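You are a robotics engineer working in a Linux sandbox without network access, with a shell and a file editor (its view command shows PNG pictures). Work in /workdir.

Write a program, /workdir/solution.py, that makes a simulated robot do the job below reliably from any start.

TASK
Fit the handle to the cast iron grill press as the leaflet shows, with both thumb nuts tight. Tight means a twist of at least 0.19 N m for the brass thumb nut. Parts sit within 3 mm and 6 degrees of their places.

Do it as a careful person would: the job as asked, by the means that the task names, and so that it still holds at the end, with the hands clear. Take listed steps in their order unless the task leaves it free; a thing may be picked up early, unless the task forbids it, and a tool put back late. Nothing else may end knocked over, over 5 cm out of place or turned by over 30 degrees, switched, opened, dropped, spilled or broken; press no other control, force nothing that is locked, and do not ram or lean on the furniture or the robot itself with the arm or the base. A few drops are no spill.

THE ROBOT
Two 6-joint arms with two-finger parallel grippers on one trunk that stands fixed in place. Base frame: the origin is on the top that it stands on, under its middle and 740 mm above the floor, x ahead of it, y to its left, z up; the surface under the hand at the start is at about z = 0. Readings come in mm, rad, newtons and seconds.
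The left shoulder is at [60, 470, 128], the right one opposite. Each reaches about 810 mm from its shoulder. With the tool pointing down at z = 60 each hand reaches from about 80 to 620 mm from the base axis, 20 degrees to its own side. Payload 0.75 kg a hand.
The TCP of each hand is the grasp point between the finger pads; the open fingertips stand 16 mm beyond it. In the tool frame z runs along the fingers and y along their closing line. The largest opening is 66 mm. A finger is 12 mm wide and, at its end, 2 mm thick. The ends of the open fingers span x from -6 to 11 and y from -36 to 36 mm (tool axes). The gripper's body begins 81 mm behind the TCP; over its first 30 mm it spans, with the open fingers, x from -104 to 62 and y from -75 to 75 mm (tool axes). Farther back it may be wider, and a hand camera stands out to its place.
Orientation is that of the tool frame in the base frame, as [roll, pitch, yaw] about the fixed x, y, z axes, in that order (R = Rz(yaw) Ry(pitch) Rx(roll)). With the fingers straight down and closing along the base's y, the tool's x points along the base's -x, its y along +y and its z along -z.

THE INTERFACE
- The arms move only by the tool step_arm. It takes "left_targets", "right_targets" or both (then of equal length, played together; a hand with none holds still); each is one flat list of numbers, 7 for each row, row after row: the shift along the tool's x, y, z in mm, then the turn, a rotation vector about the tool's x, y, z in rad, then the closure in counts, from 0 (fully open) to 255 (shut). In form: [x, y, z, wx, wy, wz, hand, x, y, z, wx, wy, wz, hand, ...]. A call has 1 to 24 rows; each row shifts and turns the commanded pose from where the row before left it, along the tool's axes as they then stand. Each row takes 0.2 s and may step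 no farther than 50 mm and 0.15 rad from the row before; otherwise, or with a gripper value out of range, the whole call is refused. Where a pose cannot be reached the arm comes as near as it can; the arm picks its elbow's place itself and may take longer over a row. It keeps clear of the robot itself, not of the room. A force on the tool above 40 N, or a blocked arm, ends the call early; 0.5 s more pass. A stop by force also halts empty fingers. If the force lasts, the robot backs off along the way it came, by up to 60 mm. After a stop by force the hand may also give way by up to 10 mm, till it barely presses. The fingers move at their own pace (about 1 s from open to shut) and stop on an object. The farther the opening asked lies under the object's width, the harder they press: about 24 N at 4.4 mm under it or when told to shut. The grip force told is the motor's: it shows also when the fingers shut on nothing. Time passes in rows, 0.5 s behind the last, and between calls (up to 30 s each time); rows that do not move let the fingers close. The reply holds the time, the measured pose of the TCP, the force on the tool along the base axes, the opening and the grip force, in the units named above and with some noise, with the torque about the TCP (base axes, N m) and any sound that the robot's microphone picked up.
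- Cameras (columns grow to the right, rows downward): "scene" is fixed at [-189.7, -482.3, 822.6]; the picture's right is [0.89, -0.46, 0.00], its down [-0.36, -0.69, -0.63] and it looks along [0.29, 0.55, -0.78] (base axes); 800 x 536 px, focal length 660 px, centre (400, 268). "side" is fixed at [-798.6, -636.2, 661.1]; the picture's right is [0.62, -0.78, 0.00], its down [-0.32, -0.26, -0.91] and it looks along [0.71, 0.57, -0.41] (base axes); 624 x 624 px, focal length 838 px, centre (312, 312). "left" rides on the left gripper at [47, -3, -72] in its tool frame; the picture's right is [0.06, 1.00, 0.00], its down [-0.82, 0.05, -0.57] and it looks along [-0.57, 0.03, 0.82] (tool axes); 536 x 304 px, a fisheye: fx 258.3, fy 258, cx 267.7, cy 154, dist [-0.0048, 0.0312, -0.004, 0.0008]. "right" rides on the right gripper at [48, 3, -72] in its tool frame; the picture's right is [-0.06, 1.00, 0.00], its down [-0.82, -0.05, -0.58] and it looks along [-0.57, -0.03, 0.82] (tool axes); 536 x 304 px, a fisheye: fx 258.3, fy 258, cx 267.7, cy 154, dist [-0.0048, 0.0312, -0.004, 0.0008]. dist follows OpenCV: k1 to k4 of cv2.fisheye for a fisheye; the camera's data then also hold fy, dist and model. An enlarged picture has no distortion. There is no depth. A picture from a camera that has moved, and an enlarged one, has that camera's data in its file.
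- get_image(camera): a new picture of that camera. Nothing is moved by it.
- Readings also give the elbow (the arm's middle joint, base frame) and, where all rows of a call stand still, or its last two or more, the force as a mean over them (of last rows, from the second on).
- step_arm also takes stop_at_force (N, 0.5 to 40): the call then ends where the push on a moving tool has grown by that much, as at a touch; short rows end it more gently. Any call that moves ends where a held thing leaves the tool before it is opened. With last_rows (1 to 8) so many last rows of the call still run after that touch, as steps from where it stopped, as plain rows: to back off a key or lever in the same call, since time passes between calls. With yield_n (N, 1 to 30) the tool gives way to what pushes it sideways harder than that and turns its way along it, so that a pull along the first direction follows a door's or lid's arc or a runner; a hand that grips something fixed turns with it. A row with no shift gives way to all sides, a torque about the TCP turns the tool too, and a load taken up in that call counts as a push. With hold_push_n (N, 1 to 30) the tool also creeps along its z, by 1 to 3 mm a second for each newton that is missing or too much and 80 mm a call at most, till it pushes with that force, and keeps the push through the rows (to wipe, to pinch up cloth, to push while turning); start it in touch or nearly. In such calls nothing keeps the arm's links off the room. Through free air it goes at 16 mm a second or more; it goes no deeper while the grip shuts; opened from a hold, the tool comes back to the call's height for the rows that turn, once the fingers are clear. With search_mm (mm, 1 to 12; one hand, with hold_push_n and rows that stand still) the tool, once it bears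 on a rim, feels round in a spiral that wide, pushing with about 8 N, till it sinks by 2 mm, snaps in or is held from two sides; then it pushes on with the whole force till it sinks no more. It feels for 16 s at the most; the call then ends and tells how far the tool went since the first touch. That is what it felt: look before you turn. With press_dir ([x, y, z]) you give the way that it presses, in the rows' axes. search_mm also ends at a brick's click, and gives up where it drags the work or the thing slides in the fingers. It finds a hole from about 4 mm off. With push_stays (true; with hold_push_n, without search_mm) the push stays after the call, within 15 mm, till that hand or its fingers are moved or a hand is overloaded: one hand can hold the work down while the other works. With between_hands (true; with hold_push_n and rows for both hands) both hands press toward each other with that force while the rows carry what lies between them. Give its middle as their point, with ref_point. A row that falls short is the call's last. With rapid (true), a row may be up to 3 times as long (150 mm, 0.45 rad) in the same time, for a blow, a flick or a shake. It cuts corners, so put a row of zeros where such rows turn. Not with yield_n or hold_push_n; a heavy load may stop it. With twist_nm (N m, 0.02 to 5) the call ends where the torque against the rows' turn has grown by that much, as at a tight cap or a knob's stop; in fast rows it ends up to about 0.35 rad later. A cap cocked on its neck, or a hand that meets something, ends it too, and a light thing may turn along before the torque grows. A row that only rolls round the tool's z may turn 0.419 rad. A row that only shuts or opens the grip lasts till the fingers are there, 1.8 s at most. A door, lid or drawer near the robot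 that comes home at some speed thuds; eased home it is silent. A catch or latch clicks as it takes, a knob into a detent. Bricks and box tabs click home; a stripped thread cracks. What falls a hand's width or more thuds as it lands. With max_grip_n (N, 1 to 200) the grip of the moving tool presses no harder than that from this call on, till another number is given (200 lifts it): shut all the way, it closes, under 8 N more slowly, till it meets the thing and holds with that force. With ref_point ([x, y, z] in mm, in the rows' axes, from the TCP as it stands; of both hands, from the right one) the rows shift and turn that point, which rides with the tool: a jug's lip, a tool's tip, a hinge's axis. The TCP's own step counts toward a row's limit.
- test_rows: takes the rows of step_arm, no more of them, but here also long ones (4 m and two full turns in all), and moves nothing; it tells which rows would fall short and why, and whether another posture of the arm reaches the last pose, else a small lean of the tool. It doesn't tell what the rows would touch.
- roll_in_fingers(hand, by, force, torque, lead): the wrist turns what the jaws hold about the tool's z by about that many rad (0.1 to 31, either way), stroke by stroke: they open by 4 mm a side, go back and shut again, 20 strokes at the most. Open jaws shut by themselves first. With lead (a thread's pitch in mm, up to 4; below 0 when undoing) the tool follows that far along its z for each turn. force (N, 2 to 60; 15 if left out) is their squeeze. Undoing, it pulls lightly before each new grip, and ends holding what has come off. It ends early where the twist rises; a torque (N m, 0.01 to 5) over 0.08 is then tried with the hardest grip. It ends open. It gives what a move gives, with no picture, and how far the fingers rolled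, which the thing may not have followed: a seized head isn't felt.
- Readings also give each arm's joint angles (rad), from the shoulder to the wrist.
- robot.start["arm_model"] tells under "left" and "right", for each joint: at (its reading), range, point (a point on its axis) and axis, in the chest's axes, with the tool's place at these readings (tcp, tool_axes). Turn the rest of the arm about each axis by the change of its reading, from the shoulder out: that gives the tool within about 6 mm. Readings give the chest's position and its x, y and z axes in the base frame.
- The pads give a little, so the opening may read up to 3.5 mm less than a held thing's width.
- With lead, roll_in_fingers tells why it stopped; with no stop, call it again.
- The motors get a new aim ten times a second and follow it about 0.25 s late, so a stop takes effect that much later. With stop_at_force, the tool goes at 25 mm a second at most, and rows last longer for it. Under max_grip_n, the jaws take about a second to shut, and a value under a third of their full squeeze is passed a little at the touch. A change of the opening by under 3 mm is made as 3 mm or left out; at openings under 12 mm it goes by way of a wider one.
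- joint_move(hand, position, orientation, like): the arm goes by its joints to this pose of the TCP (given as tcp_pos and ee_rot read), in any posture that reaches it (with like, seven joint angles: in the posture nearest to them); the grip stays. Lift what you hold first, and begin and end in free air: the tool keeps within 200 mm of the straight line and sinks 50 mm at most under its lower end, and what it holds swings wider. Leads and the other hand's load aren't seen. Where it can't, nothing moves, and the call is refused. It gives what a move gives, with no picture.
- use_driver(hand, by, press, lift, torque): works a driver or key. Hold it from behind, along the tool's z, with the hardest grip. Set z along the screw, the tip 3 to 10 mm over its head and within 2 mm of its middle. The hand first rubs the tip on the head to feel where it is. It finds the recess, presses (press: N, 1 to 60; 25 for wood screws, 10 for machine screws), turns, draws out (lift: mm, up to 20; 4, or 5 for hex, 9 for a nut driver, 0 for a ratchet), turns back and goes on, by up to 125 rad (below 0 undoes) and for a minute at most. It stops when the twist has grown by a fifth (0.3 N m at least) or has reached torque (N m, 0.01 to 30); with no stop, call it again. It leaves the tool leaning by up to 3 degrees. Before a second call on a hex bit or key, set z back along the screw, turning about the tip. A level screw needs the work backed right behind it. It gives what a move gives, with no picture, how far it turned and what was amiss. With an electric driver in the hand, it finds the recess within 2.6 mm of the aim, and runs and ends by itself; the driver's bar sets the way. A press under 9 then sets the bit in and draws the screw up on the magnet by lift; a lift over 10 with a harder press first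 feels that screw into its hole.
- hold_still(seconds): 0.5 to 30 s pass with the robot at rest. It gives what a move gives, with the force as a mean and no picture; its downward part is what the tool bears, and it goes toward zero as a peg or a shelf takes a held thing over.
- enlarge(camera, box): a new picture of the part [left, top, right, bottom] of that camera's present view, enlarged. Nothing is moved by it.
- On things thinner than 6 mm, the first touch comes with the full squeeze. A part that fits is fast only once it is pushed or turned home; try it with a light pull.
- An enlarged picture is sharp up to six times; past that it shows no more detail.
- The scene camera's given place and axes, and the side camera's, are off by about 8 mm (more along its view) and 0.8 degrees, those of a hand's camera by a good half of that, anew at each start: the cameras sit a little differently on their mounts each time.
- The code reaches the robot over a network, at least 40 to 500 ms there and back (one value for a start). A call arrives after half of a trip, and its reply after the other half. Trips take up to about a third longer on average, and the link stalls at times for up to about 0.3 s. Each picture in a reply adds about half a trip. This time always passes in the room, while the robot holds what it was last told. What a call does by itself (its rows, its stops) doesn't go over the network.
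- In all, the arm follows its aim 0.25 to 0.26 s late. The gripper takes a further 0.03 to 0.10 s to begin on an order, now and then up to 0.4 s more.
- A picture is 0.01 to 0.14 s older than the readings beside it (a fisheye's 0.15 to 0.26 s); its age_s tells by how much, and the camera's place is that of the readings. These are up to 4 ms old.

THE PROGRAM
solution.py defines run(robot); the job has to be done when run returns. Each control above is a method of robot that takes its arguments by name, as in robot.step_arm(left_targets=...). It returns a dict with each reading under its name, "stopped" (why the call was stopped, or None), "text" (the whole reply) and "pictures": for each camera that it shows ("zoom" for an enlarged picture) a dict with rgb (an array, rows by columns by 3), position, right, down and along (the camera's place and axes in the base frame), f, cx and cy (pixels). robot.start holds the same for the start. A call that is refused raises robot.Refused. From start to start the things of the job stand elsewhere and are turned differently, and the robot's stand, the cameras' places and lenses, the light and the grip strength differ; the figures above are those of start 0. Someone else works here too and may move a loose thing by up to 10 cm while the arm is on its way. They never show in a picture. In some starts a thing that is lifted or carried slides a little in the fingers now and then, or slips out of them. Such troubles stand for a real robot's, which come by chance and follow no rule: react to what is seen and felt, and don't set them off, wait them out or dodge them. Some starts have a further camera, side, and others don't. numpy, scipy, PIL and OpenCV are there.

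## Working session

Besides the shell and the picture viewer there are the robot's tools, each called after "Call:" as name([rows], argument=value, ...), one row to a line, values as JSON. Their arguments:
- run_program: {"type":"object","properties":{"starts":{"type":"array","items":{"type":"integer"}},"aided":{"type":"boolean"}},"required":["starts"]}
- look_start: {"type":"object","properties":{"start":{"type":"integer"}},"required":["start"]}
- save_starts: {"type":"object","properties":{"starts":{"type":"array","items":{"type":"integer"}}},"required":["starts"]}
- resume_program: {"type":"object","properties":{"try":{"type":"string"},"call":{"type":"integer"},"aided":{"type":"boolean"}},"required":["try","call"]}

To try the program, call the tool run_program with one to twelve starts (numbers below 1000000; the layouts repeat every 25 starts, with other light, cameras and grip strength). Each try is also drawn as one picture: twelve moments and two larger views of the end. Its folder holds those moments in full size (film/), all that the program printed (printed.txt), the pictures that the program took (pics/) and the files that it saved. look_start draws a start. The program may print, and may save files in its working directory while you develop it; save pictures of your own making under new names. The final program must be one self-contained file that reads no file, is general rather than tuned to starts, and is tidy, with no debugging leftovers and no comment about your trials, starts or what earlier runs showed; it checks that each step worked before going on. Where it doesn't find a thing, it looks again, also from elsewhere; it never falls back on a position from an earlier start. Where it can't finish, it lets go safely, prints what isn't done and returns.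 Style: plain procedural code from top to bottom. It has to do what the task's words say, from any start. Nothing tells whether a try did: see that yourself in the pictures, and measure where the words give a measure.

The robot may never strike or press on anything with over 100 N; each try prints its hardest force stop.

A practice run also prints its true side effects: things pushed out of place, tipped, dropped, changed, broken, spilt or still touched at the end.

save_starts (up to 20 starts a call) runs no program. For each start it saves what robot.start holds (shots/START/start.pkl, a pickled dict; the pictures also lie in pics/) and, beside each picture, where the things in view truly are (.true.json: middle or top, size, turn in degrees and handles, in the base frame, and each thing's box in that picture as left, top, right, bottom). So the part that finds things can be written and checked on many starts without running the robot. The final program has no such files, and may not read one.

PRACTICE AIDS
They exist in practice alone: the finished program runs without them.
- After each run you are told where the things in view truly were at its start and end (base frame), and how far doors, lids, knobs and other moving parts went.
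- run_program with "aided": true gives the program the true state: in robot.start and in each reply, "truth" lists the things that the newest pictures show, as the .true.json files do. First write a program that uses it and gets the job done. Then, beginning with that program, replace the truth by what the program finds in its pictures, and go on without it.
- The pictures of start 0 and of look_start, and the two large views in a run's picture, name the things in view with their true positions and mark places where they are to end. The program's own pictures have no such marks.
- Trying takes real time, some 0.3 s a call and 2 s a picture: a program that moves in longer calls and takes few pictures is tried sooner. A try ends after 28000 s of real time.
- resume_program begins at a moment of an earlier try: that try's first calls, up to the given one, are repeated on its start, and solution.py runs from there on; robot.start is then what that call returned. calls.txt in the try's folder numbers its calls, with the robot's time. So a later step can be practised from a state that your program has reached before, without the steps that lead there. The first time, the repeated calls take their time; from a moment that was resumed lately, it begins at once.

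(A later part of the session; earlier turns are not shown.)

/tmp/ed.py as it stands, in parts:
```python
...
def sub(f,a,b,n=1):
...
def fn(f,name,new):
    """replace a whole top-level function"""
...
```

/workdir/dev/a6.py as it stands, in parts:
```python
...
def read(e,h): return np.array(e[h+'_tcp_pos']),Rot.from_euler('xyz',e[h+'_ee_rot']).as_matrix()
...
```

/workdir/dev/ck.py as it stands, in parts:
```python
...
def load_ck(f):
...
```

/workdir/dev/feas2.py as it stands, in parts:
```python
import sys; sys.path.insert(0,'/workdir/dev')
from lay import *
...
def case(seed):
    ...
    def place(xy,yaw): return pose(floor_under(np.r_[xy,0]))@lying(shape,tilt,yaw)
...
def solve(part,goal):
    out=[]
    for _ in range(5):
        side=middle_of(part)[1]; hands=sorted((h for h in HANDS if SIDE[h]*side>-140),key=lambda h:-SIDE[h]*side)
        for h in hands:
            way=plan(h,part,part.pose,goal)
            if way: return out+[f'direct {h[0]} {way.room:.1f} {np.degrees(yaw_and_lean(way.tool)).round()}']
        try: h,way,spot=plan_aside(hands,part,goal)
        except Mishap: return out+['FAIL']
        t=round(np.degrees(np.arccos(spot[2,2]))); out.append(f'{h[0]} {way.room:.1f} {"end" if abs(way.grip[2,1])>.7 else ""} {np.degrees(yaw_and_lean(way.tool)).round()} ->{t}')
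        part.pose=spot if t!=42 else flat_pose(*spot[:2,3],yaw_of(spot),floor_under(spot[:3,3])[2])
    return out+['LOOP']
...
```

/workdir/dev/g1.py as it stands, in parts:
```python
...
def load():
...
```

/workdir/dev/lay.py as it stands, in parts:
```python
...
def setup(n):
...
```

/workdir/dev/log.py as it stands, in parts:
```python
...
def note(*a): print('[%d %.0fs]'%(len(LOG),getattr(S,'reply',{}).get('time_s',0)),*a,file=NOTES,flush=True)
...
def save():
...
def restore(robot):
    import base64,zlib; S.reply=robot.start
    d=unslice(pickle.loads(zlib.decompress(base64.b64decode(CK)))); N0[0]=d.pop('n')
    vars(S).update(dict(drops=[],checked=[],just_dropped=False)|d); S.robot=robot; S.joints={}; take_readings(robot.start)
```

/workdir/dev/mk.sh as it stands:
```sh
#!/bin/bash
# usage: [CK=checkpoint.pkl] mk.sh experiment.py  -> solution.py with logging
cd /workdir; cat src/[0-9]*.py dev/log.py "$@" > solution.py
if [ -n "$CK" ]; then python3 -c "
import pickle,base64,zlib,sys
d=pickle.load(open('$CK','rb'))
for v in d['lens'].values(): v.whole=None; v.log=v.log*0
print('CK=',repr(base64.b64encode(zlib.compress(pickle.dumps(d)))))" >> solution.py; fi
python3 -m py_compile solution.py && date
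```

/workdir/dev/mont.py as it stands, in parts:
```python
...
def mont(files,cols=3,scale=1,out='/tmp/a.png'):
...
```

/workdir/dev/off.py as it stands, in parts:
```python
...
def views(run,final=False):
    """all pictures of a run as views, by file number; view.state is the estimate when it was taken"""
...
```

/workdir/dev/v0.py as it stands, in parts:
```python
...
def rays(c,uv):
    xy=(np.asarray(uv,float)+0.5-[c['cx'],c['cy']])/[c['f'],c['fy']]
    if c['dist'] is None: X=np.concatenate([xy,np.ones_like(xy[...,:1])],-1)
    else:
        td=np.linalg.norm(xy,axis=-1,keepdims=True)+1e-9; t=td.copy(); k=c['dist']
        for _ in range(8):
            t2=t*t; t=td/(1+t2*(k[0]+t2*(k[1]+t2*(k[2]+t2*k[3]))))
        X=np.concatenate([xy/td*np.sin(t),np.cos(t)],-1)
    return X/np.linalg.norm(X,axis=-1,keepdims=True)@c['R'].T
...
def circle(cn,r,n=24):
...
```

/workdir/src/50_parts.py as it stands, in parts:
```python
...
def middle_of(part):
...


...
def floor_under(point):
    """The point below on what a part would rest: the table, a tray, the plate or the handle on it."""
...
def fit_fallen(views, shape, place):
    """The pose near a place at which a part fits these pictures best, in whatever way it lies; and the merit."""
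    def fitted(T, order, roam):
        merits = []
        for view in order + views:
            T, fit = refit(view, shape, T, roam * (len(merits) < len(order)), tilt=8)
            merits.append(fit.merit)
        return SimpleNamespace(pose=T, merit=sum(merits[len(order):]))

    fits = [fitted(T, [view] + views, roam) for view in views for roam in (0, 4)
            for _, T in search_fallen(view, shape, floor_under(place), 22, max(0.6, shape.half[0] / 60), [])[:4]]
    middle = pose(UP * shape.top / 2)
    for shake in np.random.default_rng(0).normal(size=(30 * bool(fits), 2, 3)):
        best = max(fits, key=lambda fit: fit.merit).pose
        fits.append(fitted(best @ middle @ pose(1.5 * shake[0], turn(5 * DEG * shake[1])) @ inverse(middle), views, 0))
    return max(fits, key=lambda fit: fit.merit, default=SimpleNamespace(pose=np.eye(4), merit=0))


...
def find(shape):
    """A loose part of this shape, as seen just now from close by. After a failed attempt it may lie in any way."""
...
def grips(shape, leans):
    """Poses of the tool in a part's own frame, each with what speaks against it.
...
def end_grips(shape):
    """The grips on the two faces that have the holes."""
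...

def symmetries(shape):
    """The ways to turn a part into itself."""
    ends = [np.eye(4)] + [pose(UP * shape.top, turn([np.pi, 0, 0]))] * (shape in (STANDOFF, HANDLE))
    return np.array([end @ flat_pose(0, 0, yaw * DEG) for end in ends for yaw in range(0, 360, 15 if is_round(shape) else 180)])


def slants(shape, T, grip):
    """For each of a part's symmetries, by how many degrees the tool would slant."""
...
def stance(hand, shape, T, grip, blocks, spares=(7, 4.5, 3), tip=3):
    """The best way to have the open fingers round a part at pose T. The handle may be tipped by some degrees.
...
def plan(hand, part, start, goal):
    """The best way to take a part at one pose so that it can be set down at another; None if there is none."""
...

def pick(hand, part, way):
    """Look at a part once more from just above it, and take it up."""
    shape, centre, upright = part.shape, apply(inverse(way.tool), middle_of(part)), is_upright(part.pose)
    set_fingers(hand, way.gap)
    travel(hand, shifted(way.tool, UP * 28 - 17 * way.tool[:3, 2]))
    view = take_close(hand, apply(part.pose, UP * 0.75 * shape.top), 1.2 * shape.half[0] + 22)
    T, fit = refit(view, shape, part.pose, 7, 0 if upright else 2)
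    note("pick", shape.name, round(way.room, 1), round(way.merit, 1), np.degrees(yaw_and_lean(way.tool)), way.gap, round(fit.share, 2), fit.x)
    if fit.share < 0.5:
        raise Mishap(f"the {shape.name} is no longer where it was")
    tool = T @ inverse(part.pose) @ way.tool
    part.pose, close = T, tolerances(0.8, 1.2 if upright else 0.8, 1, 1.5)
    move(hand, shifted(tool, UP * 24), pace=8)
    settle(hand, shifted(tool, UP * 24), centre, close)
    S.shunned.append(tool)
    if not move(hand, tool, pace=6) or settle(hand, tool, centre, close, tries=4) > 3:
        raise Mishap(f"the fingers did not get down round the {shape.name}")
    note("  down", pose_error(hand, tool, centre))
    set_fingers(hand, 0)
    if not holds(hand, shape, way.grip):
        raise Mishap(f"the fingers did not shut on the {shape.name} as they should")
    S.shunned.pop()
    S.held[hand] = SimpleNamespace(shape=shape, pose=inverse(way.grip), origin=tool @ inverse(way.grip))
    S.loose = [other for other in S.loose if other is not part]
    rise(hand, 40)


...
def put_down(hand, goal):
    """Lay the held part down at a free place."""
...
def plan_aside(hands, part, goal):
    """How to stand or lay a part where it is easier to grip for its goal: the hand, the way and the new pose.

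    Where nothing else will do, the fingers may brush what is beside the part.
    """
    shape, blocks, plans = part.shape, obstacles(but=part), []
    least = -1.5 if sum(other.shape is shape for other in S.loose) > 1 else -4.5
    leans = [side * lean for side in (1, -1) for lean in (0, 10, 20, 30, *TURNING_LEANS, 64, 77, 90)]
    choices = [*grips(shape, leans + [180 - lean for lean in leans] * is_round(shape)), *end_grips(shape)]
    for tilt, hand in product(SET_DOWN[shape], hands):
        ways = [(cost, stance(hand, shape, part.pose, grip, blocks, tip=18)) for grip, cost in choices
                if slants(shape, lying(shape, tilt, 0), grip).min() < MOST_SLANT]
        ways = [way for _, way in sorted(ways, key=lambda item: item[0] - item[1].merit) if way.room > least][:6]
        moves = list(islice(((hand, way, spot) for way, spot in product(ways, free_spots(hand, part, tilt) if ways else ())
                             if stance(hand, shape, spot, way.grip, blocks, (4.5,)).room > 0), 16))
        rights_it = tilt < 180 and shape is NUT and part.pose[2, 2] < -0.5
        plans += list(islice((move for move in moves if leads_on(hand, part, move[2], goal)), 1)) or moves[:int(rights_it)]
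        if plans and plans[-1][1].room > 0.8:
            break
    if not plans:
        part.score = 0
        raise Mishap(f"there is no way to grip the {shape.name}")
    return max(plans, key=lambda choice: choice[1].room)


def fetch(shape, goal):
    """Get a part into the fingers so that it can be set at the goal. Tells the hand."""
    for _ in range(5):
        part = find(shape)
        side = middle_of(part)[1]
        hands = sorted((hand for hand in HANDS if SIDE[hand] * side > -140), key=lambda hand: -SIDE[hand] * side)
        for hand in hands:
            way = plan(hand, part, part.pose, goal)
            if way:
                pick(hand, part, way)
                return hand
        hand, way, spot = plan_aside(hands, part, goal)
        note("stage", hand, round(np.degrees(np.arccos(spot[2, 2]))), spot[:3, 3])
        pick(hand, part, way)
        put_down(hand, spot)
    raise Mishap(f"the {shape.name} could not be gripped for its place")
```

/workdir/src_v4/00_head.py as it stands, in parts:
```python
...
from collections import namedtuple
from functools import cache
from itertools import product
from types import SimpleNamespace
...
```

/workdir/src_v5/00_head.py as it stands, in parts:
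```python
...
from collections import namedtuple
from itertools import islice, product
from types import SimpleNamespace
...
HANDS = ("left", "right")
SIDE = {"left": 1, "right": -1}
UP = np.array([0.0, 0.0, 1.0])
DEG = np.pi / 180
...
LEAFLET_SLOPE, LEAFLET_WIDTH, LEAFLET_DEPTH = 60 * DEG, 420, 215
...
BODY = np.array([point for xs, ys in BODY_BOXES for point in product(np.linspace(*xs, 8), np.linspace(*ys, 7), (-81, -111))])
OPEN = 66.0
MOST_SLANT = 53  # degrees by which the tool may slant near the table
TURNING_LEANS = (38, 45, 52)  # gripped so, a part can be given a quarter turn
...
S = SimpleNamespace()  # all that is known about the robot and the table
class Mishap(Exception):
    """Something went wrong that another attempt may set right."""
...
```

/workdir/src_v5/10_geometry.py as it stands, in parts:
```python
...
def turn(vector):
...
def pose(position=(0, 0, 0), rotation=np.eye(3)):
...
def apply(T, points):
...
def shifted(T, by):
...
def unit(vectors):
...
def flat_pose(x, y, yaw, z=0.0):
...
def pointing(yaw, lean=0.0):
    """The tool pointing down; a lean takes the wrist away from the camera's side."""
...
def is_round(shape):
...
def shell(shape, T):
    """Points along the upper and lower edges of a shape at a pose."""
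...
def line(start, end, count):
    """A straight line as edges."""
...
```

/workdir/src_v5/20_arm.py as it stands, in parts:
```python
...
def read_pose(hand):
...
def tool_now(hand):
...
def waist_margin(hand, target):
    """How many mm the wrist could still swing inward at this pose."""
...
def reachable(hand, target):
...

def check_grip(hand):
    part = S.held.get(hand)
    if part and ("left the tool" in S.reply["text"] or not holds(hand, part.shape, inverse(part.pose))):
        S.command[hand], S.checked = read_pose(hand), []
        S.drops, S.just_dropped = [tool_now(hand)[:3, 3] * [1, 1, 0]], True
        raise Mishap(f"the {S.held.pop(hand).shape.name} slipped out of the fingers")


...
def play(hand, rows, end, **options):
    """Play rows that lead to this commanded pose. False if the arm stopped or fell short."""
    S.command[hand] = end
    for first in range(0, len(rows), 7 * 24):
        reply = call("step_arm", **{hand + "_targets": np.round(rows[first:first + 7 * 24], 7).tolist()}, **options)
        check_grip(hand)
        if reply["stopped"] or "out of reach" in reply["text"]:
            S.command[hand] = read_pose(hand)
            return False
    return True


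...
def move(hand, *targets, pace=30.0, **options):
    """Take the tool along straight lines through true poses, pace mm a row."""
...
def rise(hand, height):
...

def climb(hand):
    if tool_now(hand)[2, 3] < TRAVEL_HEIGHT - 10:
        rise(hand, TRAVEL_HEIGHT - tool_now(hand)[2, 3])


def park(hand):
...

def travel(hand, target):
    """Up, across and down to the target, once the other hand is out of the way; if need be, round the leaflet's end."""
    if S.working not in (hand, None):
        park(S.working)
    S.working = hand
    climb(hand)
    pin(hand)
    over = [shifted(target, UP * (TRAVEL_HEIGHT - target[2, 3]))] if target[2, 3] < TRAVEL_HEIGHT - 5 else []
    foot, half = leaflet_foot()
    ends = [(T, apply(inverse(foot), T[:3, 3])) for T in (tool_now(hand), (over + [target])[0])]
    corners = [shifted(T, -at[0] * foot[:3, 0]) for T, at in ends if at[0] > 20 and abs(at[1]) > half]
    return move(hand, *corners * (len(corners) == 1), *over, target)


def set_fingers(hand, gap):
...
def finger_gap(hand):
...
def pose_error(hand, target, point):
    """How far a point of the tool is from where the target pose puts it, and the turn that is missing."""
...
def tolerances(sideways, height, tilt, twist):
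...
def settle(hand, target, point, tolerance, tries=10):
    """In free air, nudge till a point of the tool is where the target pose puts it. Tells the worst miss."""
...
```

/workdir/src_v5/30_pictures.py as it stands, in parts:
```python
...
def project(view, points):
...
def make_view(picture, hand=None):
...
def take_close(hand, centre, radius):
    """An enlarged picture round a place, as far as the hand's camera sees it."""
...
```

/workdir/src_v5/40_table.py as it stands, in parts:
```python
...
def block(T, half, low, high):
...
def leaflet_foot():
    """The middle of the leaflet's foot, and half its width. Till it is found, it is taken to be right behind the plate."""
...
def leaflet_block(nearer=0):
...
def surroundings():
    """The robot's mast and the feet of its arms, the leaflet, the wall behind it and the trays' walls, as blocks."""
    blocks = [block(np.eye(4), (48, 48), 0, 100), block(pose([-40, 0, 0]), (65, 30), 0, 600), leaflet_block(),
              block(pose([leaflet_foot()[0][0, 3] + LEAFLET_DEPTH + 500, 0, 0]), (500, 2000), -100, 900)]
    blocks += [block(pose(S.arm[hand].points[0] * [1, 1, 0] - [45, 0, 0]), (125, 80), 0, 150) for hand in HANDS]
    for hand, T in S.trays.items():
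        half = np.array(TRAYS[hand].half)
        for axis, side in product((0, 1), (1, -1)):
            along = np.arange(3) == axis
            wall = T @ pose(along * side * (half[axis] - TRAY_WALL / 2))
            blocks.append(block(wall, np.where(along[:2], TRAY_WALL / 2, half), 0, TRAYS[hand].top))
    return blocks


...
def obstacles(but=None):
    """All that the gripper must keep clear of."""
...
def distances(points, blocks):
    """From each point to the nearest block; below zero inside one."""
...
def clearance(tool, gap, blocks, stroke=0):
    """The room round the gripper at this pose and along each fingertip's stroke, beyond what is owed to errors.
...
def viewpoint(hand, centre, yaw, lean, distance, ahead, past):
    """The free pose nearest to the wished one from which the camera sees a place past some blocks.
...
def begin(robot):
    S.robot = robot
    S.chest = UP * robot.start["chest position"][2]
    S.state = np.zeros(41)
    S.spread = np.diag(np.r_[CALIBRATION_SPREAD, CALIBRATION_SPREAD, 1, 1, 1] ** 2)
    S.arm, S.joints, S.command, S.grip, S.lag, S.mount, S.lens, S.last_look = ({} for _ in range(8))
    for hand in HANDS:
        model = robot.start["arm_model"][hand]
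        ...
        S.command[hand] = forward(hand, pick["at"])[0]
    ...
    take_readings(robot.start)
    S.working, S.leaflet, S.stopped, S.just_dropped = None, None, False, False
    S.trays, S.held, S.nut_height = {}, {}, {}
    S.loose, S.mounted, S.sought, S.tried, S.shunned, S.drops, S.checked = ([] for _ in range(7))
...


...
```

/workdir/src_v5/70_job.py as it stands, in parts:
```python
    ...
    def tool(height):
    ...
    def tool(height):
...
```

View /tmp/m.png

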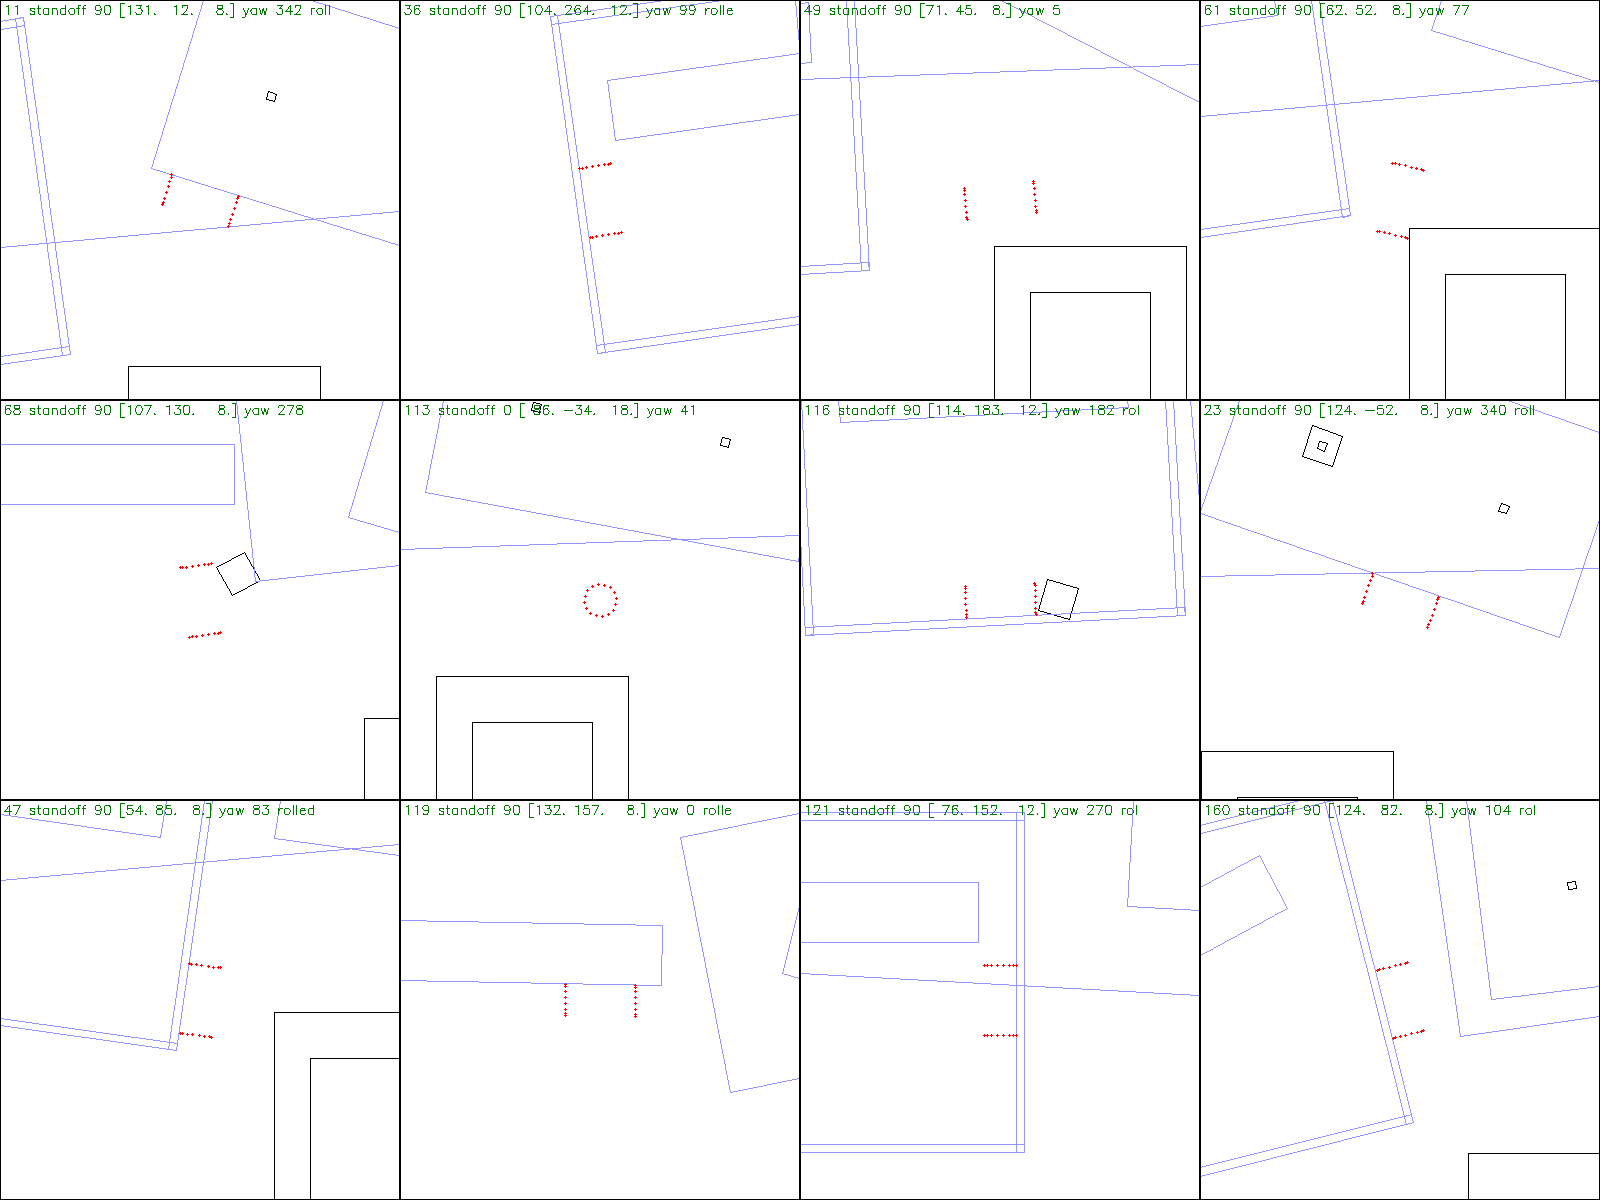

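```bash
cd /workdir; cat > /tmp/p.py <<'E'
import sys; sys.path.insert(0,'/workdir/dev')
from ed import *
sub('00_head.py','from itertools import islice','from functools import cache\nfrom itertools import islice')
sub('50_parts.py','def symmetries(shape):','@cache\ndef symmetries(shape):')
sub('40_table.py','''    blocks = [block(np.eye(4), (48, 48), 0, 100), block(pose([-40, 0, 0]), (65, 30), 0, 600), leaflet_block(),
              block(pose([leaflet_foot()[0][0, 3] + LEAFLET_DEPTH + 500, 0, 0]), (500, 2000), -100, 900)]
''','''    blocks = [block(flat_pose(0, 0, yaw * DEG), (48, 22), 0, 100) for yaw in (0, 45, 90, 135)]
    blocks += [block(pose([-40, 0, 0]), (65, 30), 0, 600), leaflet_block(),
               block(pose([leaflet_foot()[0][0, 3] + LEAFLET_DEPTH + 500, 0, 0]), (500, 2000), -100, 900)]
''')
sub('50_parts.py','''def pick(hand, part, way):''','''def way_back(tool, gap, part):
    """The direction in which the tool comes to a pose and leaves it: up, or along the fingers if something overhangs."""
    blocks = obstacles(but=part)
    free = min(clearance(shifted(tool, UP * height), gap, blocks) for height in (20, 40, 60))
    return UP if free > min(clearance(tool, gap, blocks), 0) - 1 else -tool[:3, 2]


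def pick(hand, part, way):''')
sub('50_parts.py','''    set_fingers(hand, way.gap)
    travel(hand, shifted(way.tool, UP * 28 - 17 * way.tool[:3, 2]))
''','''    back = way_back(way.tool, way.gap, part)
    above = shifted(way.tool, 28 * back - 17 * way.tool[:3, 2])
    set_fingers(hand, way.gap)
    travel(hand, shifted(above, 50 * back), above)
''')
sub('50_parts.py','''    move(hand, shifted(tool, UP * 24), pace=8)
    settle(hand, shifted(tool, UP * 24), centre, close)
    S.shunned.append(tool)
''','''    move(hand, shifted(tool, 24 * back), pace=8)
    settle(hand, shifted(tool, 24 * back), centre, close)
    S.shunned.append(tool)
    S.retreat = shifted(tool, 60 * back)
''')
sub('50_parts.py','''    S.loose = [other for other in S.loose if other is not part]
    rise(hand, 40)
''','''    S.loose = [other for other in S.loose if other is not part]
    retreat(hand)
''')
sub('20_arm.py','''def climb(hand):
''','''def retreat(hand):
    """Back out of a tight place, if the tool is in one."""
    target, S.retreat = S.retreat, None
    if target is not None:
        move(hand, target, pace=10)


def climb(hand):
    retreat(hand)
''')
sub('20_arm.py','''def travel(hand, target):
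    """Up, across and down to the target, once''','''def travel(hand, target, *onward):
    """Up, across, down to the target and onward, once''')
sub('20_arm.py','''*over, target)''','''*over, target, *onward)''')
sub('40_table.py','''    S.working, S.leaflet, S.stopped, S.just_dropped = None, None, False, False
''','''    S.working, S.leaflet, S.retreat, S.stopped, S.just_dropped = None, None, None, False, False
''')
sub('20_arm.py','''        S.command[hand], S.checked = read_pose(hand), []
        S.drops, S.just_dropped = [tool_now(hand)[:3, 3] * [1, 1, 0]], True
''','''        S.command[hand] = read_pose(hand)
        lose_sight(tool_now(hand)[:3, 3])
''')
sub('20_arm.py','''def check_grip(hand):''','''def lose_sight(place):
    """Bear in mind that a part has been dropped or pushed near this place."""
    S.drops, S.just_dropped, S.checked = [place * [1, 1, 0]], True, []


def check_grip(hand):''')
sub('50_parts.py','''    if not plans:
        part.score = 0
        raise Mishap(f"there is no way to grip the {shape.name}")
    return max(plans, key=lambda choice: choice[1].room)
''','''    return max(plans, key=lambda choice: choice[1].room, default=None)


def pushes(hands, part):
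    """The shifts along the floor, shortest first, that would bring a part to where a hand has room to grip it."""
    shape, blocks, middle = part.shape, obstacles(but=part), middle_of(part)
    points = np.vstack([shell(shape, part.pose), middle])
    choices = [grip for grip, cost in [*grips(shape, range(-180, 180, 15 if is_round(shape) else 45)), *end_grips(shape)]
               if cost < 0.8 and slants(shape, part.pose, grip).min() < MOST_SLANT]
    level = min(part.pose[:3, :2].T, key=lambda axis: abs(axis[2]))
    for length, angle in product((15, 30, 50, 75), (0, 180, 90, 270, 45, 135, 225, 315)):
        shift = length * turn(UP * angle * DEG) @ unit(level * [1, 1, 0])
        swept = np.linspace(points, points + shift, 16).reshape(-1, 3)
        if distances(swept, blocks).min() > min(distances(points, blocks).min(), 0) - 1.5:
            end = shifted(part.pose, floor_under(middle + shift) - floor_under(middle))
            if any(stance(hand, shape, end, grip, blocks, (7,), 18).room > 2 for hand in hands for grip in choices):
                yield shift


def plan_push(hands, part):
    """How to push a part free with the tips of the shut fingers: the hand, the tool's first pose and its shift."""
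    blocks, all_blocks, points, middle = obstacles(but=part), obstacles(), shell(part.shape, part.pose), middle_of(part)
    heights = np.linspace(points[:, 2].min() + 4, min(points[:, 2].max() - 3, points[:, 2].min() + 14), 3)
    slopes = [turn(turn(UP * bearing * DEG)[:, 0] * slant * DEG) @ pointing(yaw * DEG) for slant in (0, 18, 35, 50)
              for bearing in range(0, 360 if slant else 1, 45) for yaw in range(0, 360, 30)]
    for shift, hand, R in product(islice(pushes(hands, part), 6), hands, slopes):
        along = unit(shift)
        for z, run_up in product(heights, (6, 13)):
            tip = np.r_[middle[:2], z] - (((middle - points) @ along).max() + run_up) * along
            first = pose(tip - R @ FINGER_END, R)
            path = [shifted(first, share * (run_up * along + shift)) for share in (1, 0.6, 0.3)]
            if (min(waist_margin(hand, T) for T in (first, path[0])) > 2 and clearance(first, 0, all_blocks) > 0.3
                    and all(clearance(T, 0, blocks) > 0.3 for T in path)
                    and all(reachable(hand, shifted(T, UP * height)) for T in (first, path[0]) for height in (0, 100))):
                return hand, first, path[0]
    return None


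def push(hand, part, first, last):
    """Sweep the tips of the shut fingers from one pose to the other, and the part before them."""
    back, close = way_back(first, 0, part), tolerances(1, 0.8, 2, 4)
    note("push", hand, first[:3, 3], (last - first)[:3, 3], np.degrees(np.arccos(-first[2, 2])), back)
    set_fingers(hand, 0)
    travel(hand, shifted(first, 80 * back), shifted(first, 24 * back))
    settle(hand, shifted(first, 24 * back), FINGER_END, close, tries=5)
    S.retreat = shifted(first, 60 * back)
    if move(hand, first, pace=6) and settle(hand, first, FINGER_END, close, tries=3) < 4:
        S.retreat = shifted(last, 60 * way_back(last, 0, part))
        move(hand, last, pace=2)
    note("  pushed", pose_error(hand, last, FINGER_END)[:3], S.reply[hand + "_force"])
    part.pose = shifted(part.pose, (last - first)[:3, 3] * 0.7)
    S.drops, S.checked = [middle_of(part) * [1, 1, 0]], []
    climb(hand)
''')
sub('00_head.py','''OPEN = 66.0
''','''OPEN, FINGER_END = 66.0, np.array([3.5, 0, 16])
''')
fn('50_parts.py','fetch','''
def fetch(shape, goal):
    """Get a part into the fingers so that it can be set at the goal. Tells the hand."""
    for attempt in range(8):
        part = find(shape)
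        side = middle_of(part)[1]
        hands = sorted((hand for hand in HANDS if SIDE[hand] * side > -140), key=lambda hand: -SIDE[hand] * side)
        for hand in hands:
            way = plan(hand, part, part.pose, goal)
            if way:
                pick(hand, part, way)
                return hand
        aside = plan_aside(hands, part, goal)
        sweep = (not aside or aside[1].room < 0.3 and attempt < 3) and plan_push(hands, part)
        if sweep:
            push(sweep[0], part, *sweep[1:])
        elif aside:
            hand, way, spot = aside
            note("stage", hand, round(np.degrees(np.arccos(spot[2, 2]))), spot[:3, 3])
            pick(hand, part, way)
            put_down(hand, spot)
        else:
            part.score = 0
            break
    raise Mishap(f"the {shape.name} could not be gripped for its place")
''')
s=open('/workdir/dev/feas2.py').read()
s=s.replace('''        try: h,way,spot=plan_aside(hands,part,goal)
        except Mishap: return out+['FAIL']
''','''        a=plan_aside(hands,part,goal)
        sw=(not a or a[1].room<0.3 and _<3) and plan_push(hands,part)
        if sw:
            d=(sw[2]-sw[1])[:3,3]; L=max(l for l in (15,30,50,75) if l<np.linalg.norm(d)-5); m=middle_of(part)
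            part.pose=shifted(part.pose,floor_under(m+unit(d)*L)-floor_under(m)); out.append(f'PUSH({a and round(a[1].room,1)}) {sw[0][0]} {L} slant {np.degrees(np.arccos(-sw[1][2,2])):.0f} z {apply(sw[1],FINGER_END)[2]:.0f}'); continue
        if not a: return out+['FAIL']
        h,way,spot=a
''').replace("for _ in range(5):\n        side","for _ in range(8):\n        side")
open('/workdir/dev/feas2.py','w').write(s)
s=open('/workdir/dev/log.py').read().replace("dict(drops=[],","dict(retreat=None,drops=[],"); open('/workdir/dev/log.py','w').write(s)
E
python3 /tmp/p.py; (python3 dev/feas2.py "[11,36,49,61,68,113,116,172,59,73,13,66,23,47]" > /tmp/g1.txt & python3 dev/feas2.py "[119,121,160,100,106,127,152,153,173,178,143,179,181]" > /tmp/g2.txt; wait); cat /tmp/g1.txt /tmp/g2.txt
```

```text
11 standoff 90 [131.  12.   8.] yaw 342 rolled ['FAIL'] 5
36 standoff 90 [104. 264.  12.] yaw 99 rolled ['FAIL'] 4
49 standoff 90 [71. 45.  8.] yaw 5  ['FAIL'] 5
61 standoff 90 [62. 52.  8.] yaw 77  ['FAIL'] 4
68 standoff 90 [107. 130.   8.] yaw 278  ['FAIL'] 5
113 standoff 0 [ 86. -34.  18.] yaw 41  ['FAIL'] 12
116 standoff 90 [114. 183.  12.] yaw 182 rolled ['PUSH(None) l 30 slant 18 z 17', 'l 5.5 end [2. 0.] ->90', 'l 1.5  [90. 38.] ->0', 'direct l 5.5 [-0. 24.]'] 17
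172 standoff 90 [183. 100.  12.] yaw 158  ['FAIL'] 7
59 nut 180 [147. -29.  20.] yaw 2  ['FAIL'] 14
73 nut 180 [177. -78.  20.] yaw 343  ['FAIL'] 18
13 handle 90 [127. 125.  19.] yaw 12  ['PUSH(None) l 30 slant 18 z 18', 'l 4.1 end [12.  0.] ->42', 'direct l 5.0 [-18.  12.]'] 6
66 handle 90 [154. -58.  27.] yaw 41  ['FAIL'] 1
23 standoff 90 [124. -52.   8.] yaw 340 rolled ['r -4.0 end [160. -15.] ->90', 'direct r 1.6 [ 90. -52.]'] 8
47 standoff 90 [54. 85.  8.] yaw 83 rolled ['l -3.1  [-7. 27.] ->90', 'direct l 1.6 [180. -52.]'] 7
119 standoff 90 [132. 157.   8.] yaw 0 rolled ['l -4.0 end [180. -15.] ->90', 'l 1.5  [90. 38.] ->0', 'direct l 5.5 [15.  0.]'] 7
121 standoff 90 [ 76. 152.  12.] yaw 270 rolled ['l -3.1  [ 0. 26.] ->90', 'l 1.5  [90. 38.] ->0', 'direct l 5.5 [ -0. -18.]'] 16
160 standoff 90 [124.  82.   8.] yaw 104 rolled ['l -3.1  [14. 13.] ->90', 'direct l 1.6 [-90. -52.]'] 16
100 nut 90 [135. -35.  24.] yaw 317  ['FAIL'] 9
106 nut 180 [194. -43.  20.] yaw 131  ['FAIL'] 20
127 nut 180 [ 82. -85.   8.] yaw 25  ['FAIL'] 8
152 nut 0 [134. -86.  20.] yaw 6  ['FAIL'] 16
153 nut 90 [133. -51.  24.] yaw 155  ['FAIL'] 8
173 nut 180 [156. -76.  20.] yaw 318  ['FAIL'] 13
178 nut 90 [196. -49.  24.] yaw 322  ['FAIL'] 9
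143 handle 90 [186.  21.  27.] yaw 354  ['FAIL'] 5
179 handle 90 [ 59. 218.  19.] yaw 157  ['FAIL'] 1
181 nut 180 [ 230. -152.    8.] yaw 135  ['r 1.5  [ 75. -20.] ->180', 'r 1.3  [ 0. 38.] ->90', 'PUSH(None) r 15 slant 0 z 4', 'r 5.5  [-90.  -0.] ->90', 'direct r 5.5 [120. -52.]'] 46
```

```bash
cd /workdir; cat > /tmp/a.py <<'E'
import sys; sys.path.insert(0,'/workdir/dev')
from feas2 import *
for seed in eval(sys.argv[1]):
    part,goal,txt=case(seed); side=middle_of(part)[1]; hands=sorted((h for h in HANDS if SIDE[h]*side>-140),key=lambda h:-SIDE[h]*side)
    P=list(pushes(hands,part)); print(txt,[p[:2].round().tolist() for p in P])
    blocks, all_blocks, points, middle = obstacles(but=part), obstacles(), shell(part.shape, part.pose), middle_of(part)
    heights = np.linspace(points[:, 2].min() + 4, min(points[:, 2].max() - 3, points[:, 2].min() + 14), 3)
    slopes = [turn(turn(UP * bearing * DEG)[:, 0] * slant * DEG) @ pointing(yaw * DEG) for slant in (0, 18, 35, 50) for bearing in range(0, 360 if slant else 1, 45) for yaw in range(0, 360, 30)]
    for shift in P[:3]:
        along=unit(shift); res=[]
        for hand,R,z,run_up in product(hands,slopes,heights,(6,13,22)):
            tip = np.r_[middle[:2], z] - (((middle - points) @ along).max() + run_up) * along
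            first = pose(tip - R @ FINGER_END, R)
            if waist_margin(hand,first)<2: continue
            c=clearance(first,0,all_blocks); c2=clearance(shifted(first,run_up*along+shift),0,blocks)
            res.append((round(min(c,c2),1),round(c,1),round(c2,1),round(z),run_up,round(np.degrees(np.arccos(-R[2,2]))),bool(min(c,c2)>-2 and reachable(hand,first))))
        print('   ',shift.round(),len(res),[tuple(map(float,r)) for r in sorted(res,reverse=True)[:3]])
E
(python3 /tmp/a.py "[11,36,49,61,68,113]" > /tmp/g1.txt & python3 /tmp/a.py "[172,23,47,119,121,160,153]" > /tmp/g2.txt; wait); cat /tmp/g1.txt /tmp/g2.txt | cut -c1-230
```

```text
11 standoff 90 [131.  12.   8.] yaw 342 rolled []
36 standoff 90 [104. 264.  12.] yaw 99 rolled []
49 standoff 90 [71. 45.  8.] yaw 5  []
61 standoff 90 [62. 52.  8.] yaw 77  []
68 standoff 90 [107. 130.   8.] yaw 278  []
113 standoff 0 [ 86. -34.  18.] yaw 41  [[38.0, 33.0], [33.0, -38.0], [4.0, 50.0], [-4.0, -50.0], [50.0, -4.0], [57.0, 49.0], [49.0, -57.0], [6.0, 75.0], [-6.0, -75.0], [75.0, -6.0]]
    [38. 33.  0.] 723 [(-19.4, -14.2, -19.4, 15.0, 22.0, 35.0, 0.0), (-19.8, -15.7, -19.8, 10.0, 22.0, 35.0, 0.0), (-20.2, -17.3, -20.2, 5.0, 22.0, 35.0, 0.0)]
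    [ 33. -38.   0.] 789 [(-20.6, -12.1, -20.6, 15.0, 13.0, 35.0, 0.0), (-20.6, -17.2, -20.6, 15.0, 6.0, 35.0, 0.0), (-22.3, -16.5, -22.3, 15.0, 22.0, 35.0, 0.0)]
    [ 4. 50.  0.] 948 [(-14.2, -14.2, -5.0, 15.0, 6.0, 35.0, 0.0), (-16.5, -16.5, -9.4, 10.0, 6.0, 35.0, 0.0), (-18.4, -18.4, -14.7, 15.0, 22.0, 35.0, 0.0)]
172 standoff 90 [183. 100.  12.] yaw 158  []
23 standoff 90 [124. -52.   8.] yaw 340 rolled []
47 standoff 90 [54. 85.  8.] yaw 83 rolled []
119 standoff 90 [132. 157.   8.] yaw 0 rolled []
121 standoff 90 [ 76. 152.  12.] yaw 270 rolled []
160 standoff 90 [124.  82.   8.] yaw 104 rolled []
153 nut 90 [133. -51.  24.] yaw 155  []
```

```bash
cd /workdir; cat > /tmp/a.py <<'E'
import sys; sys.path.insert(0,'/workdir/dev')
from lay import *
ims=[]
for n in range(20):
    setup(n)
    for cam in ('scene','side'):
      if cam not in S.robot.start['pictures']: continue
      p=S.robot.start['pictures'][cam]; v=make_view(p)
      for h in HANDS:
        T=read_pose(h); c=project(v,apply(T,[0,0,-90])); H,W=p['rgb'].shape[:2]; d=np.linalg.norm(T[:3,3]-v.given[:3,3]); r=int(150*p['f']/d)
        if not(r*.7<c[0]<W-r*.7 and r*.6<c[1]<H-r*.7): continue
        k=200/r; M=np.array([[k,0,200-k*c[0]],[0,k,200-k*c[1]]]); im=cv2.warpAffine((255*(p['rgb']/255)**0.55).astype(np.uint8),M,(400,400),flags=cv2.INTER_CUBIC)
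        for (xs,ys),col in zip([((-104,62),(-75,75))],[(0,255,0)]):
            P=apply(T,[[xs[0],ys[0],-81],[xs[1],ys[0],-81],[xs[1],ys[1],-81],[xs[0],ys[1],-81]]); cv2.polylines(im,[(project(v,P)@M[:,:2].T+M[:,2]).astype(np.int32)],True,col,1)
        for y in (33,-33): cv2.circle(im,tuple((project(v,apply(T,[3,y,16]))@M[:,:2].T+M[:,2]).astype(int).tolist()),2,(255,0,0),-1)
        cv2.putText(im,f'{n} {cam} {h}',(3,14),0,0.5,(255,255,0)); ims.append((r,im))
ims.sort(key=lambda x:-x[0]); print(len(ims)); mont([i for r,i in ims[:8]+ims[-4:]],4,1,'/tmp/m.png')
E
python3 /tmp/a.py
```

```text
47
```

View /tmp/m.png

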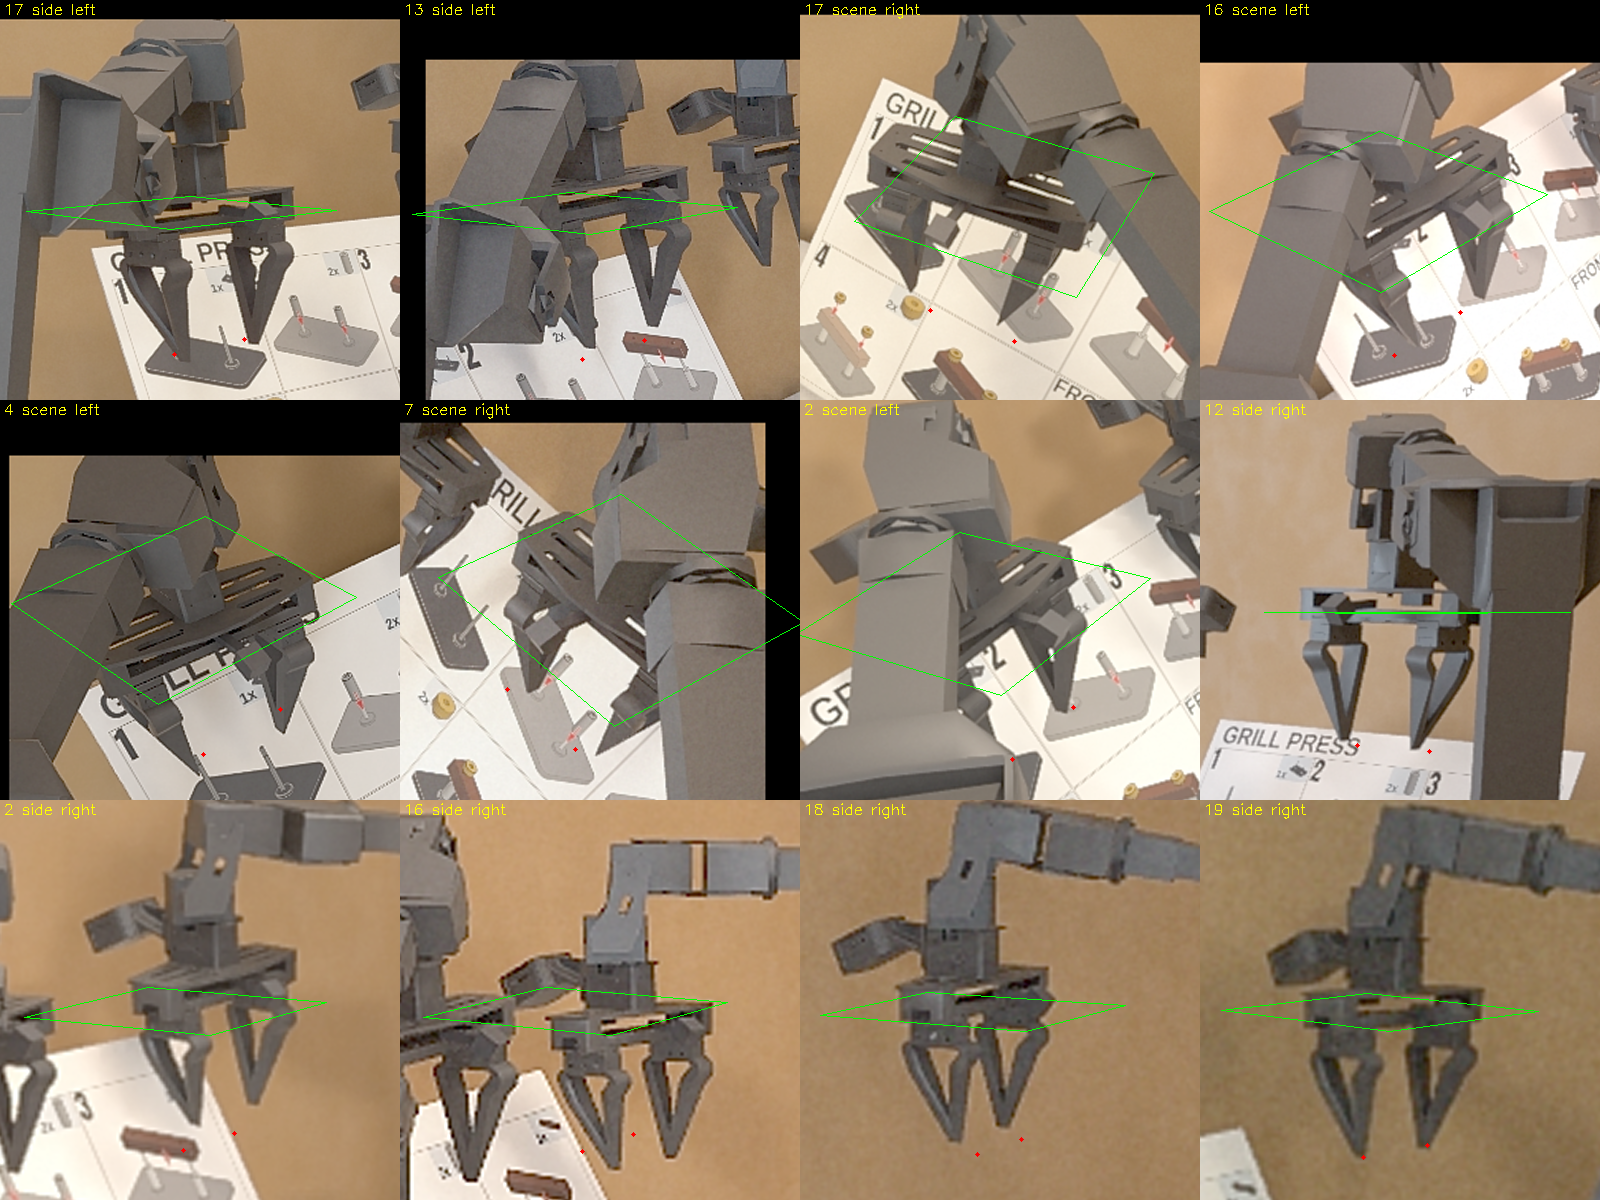

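```bash
cd /workdir; cat > dev/e16.py <<'E'
def run(robot):
    restore(robot)
    for h in HANDS: park(h)
    out=[]
    tool=viewpoint('right',np.array([200.,90,290]),90*DEG,-55*DEG,300,35,())
    travel('right',tool); S.working=None
    for yaw,gap in ((0,66),(90,66),(180,20),(90,20)):
        set_fingers('left',gap); move('left',pose([200,110,200],pointing(yaw*DEG)))
        v=take_close('right',np.array([200.,110,290]),150)
        v.whole=None; out.append((v,tool_now('left'),finger_gap('left')))
    pickle.dump((out,S.state),open('views.pkl','wb')); save()
E
grep CHECKPOINT runs/026_start516/notes.txt | head -1; CK=runs/026_start516/ck_prep.pkl dev/mk.sh dev/e16.py
```

```text
[83 191s] CHECKPOINT prep call 83
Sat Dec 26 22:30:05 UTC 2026
```

Call:
resume_program(try="026_start516", call=83)

```text
start 516: the program ran to its end; ended at 241 s after 20 calls; force stops 0; side effects: none; picture: runs/027_start516/film.png
truly, at the start (base frame, mm): grill press plate middle [177.0, -34.0, 44.0], turned -80.0 degrees; wooden press handle middle [222.0, 192.0, 15.0], turned -87.0 degrees; steel standoff middle [115.0, 154.0, 22.0], turned -106.0 degrees; steel standoff middle [178.0, 210.0, 22.0], turned 13.0 degrees; brass thumb nut middle [152.0, -230.0, 12.0], turned -112.0 degrees; brass thumb nut middle [208.0, -304.0, 12.0], turned -49.0 degrees; grill press leaflet middle [408.0, -131.0, 133.0], turned -85.0 degrees; press handle tray middle [187.0, 190.0, 7.0], turned -87.0 degrees; press nut tray middle [185.0, -265.0, 7.0], turned -90.0 degrees
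truly, at the end (base frame, mm): grill press plate middle [177.0, -34.0, 44.0], turned -80.0 degrees; wooden press handle middle [222.0, 192.0, 15.0], turned -87.0 degrees; steel standoff middle [115.0, 154.0, 22.0], turned -106.0 degrees; steel standoff middle [178.0, 210.0, 22.0], turned 13.0 degrees; brass thumb nut middle [152.0, -230.0, 12.0], turned -112.0 degrees; brass thumb nut middle [208.0, -304.0, 12.0], turned -49.0 degrees; press handle tray middle [187.0, 190.0, 7.0], turned -87.0 degrees; grill press leaflet middle [408.0, -131.0, 133.0], turned -85.0 degrees; press nut tray middle [185.0, -265.0, 7.0], turned -90.0 degrees
```

```bash
cd /workdir; cat > dev/g6.py <<'E'
import sys; sys.path.insert(0,'/workdir/dev')
from ck import *
load_ck('/workdir/runs/026_start516/ck_prep.pkl'); out,S.state=pickle.load(open('/workdir/runs/027_start516/views.pkl','rb'))
fs=sorted(glob.glob('/workdir/runs/027_start516/pics/*zoom.png'))[-4:]; ims=[]
B=eval(sys.argv[1])
for (v,T,gap),f in zip(out,fs):
    im=np.array(Image.open(f).convert('RGB')); k=800/im.shape[0]; im=cv2.resize((255*(im/255)**0.6).astype(np.uint8),None,fx=k,fy=k,interpolation=cv2.INTER_CUBIC)
    def ln(a,b,c): uv=((project(v,apply(T,[a,b]))+.5)*k).astype(int); cv2.line(im,tuple(uv[0].tolist()),tuple(uv[1].tolist()),c,1,cv2.LINE_AA)
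    for bx in B:
        C=list(product(*bx))
        for a in C:
            for b in C:
                if a<b and sum(x!=y for x,y in zip(a,b))==1: ln(a,b,(0,255,0))
    for s in (1,-1):
        for fx,fy in product((0,1),(0,1)):
            P=[[(9+.17*b) if fx else (-1.5-.4*b), s*(gap/2+fy*(2+.47*b)),16-b] for b in (0,76)]; ln(*P,(255,0,0))
    ims.append(im)
mont(ims,2,1,'/tmp/m.png')
E
python3 dev/g6.py "[((-32,32),(-75,75),(-102,-72)),((-104,-25),(-25,25),(-150,-100)),((32,62),(-15,15),(-90,-65))]"
```

```text
(no output)
```

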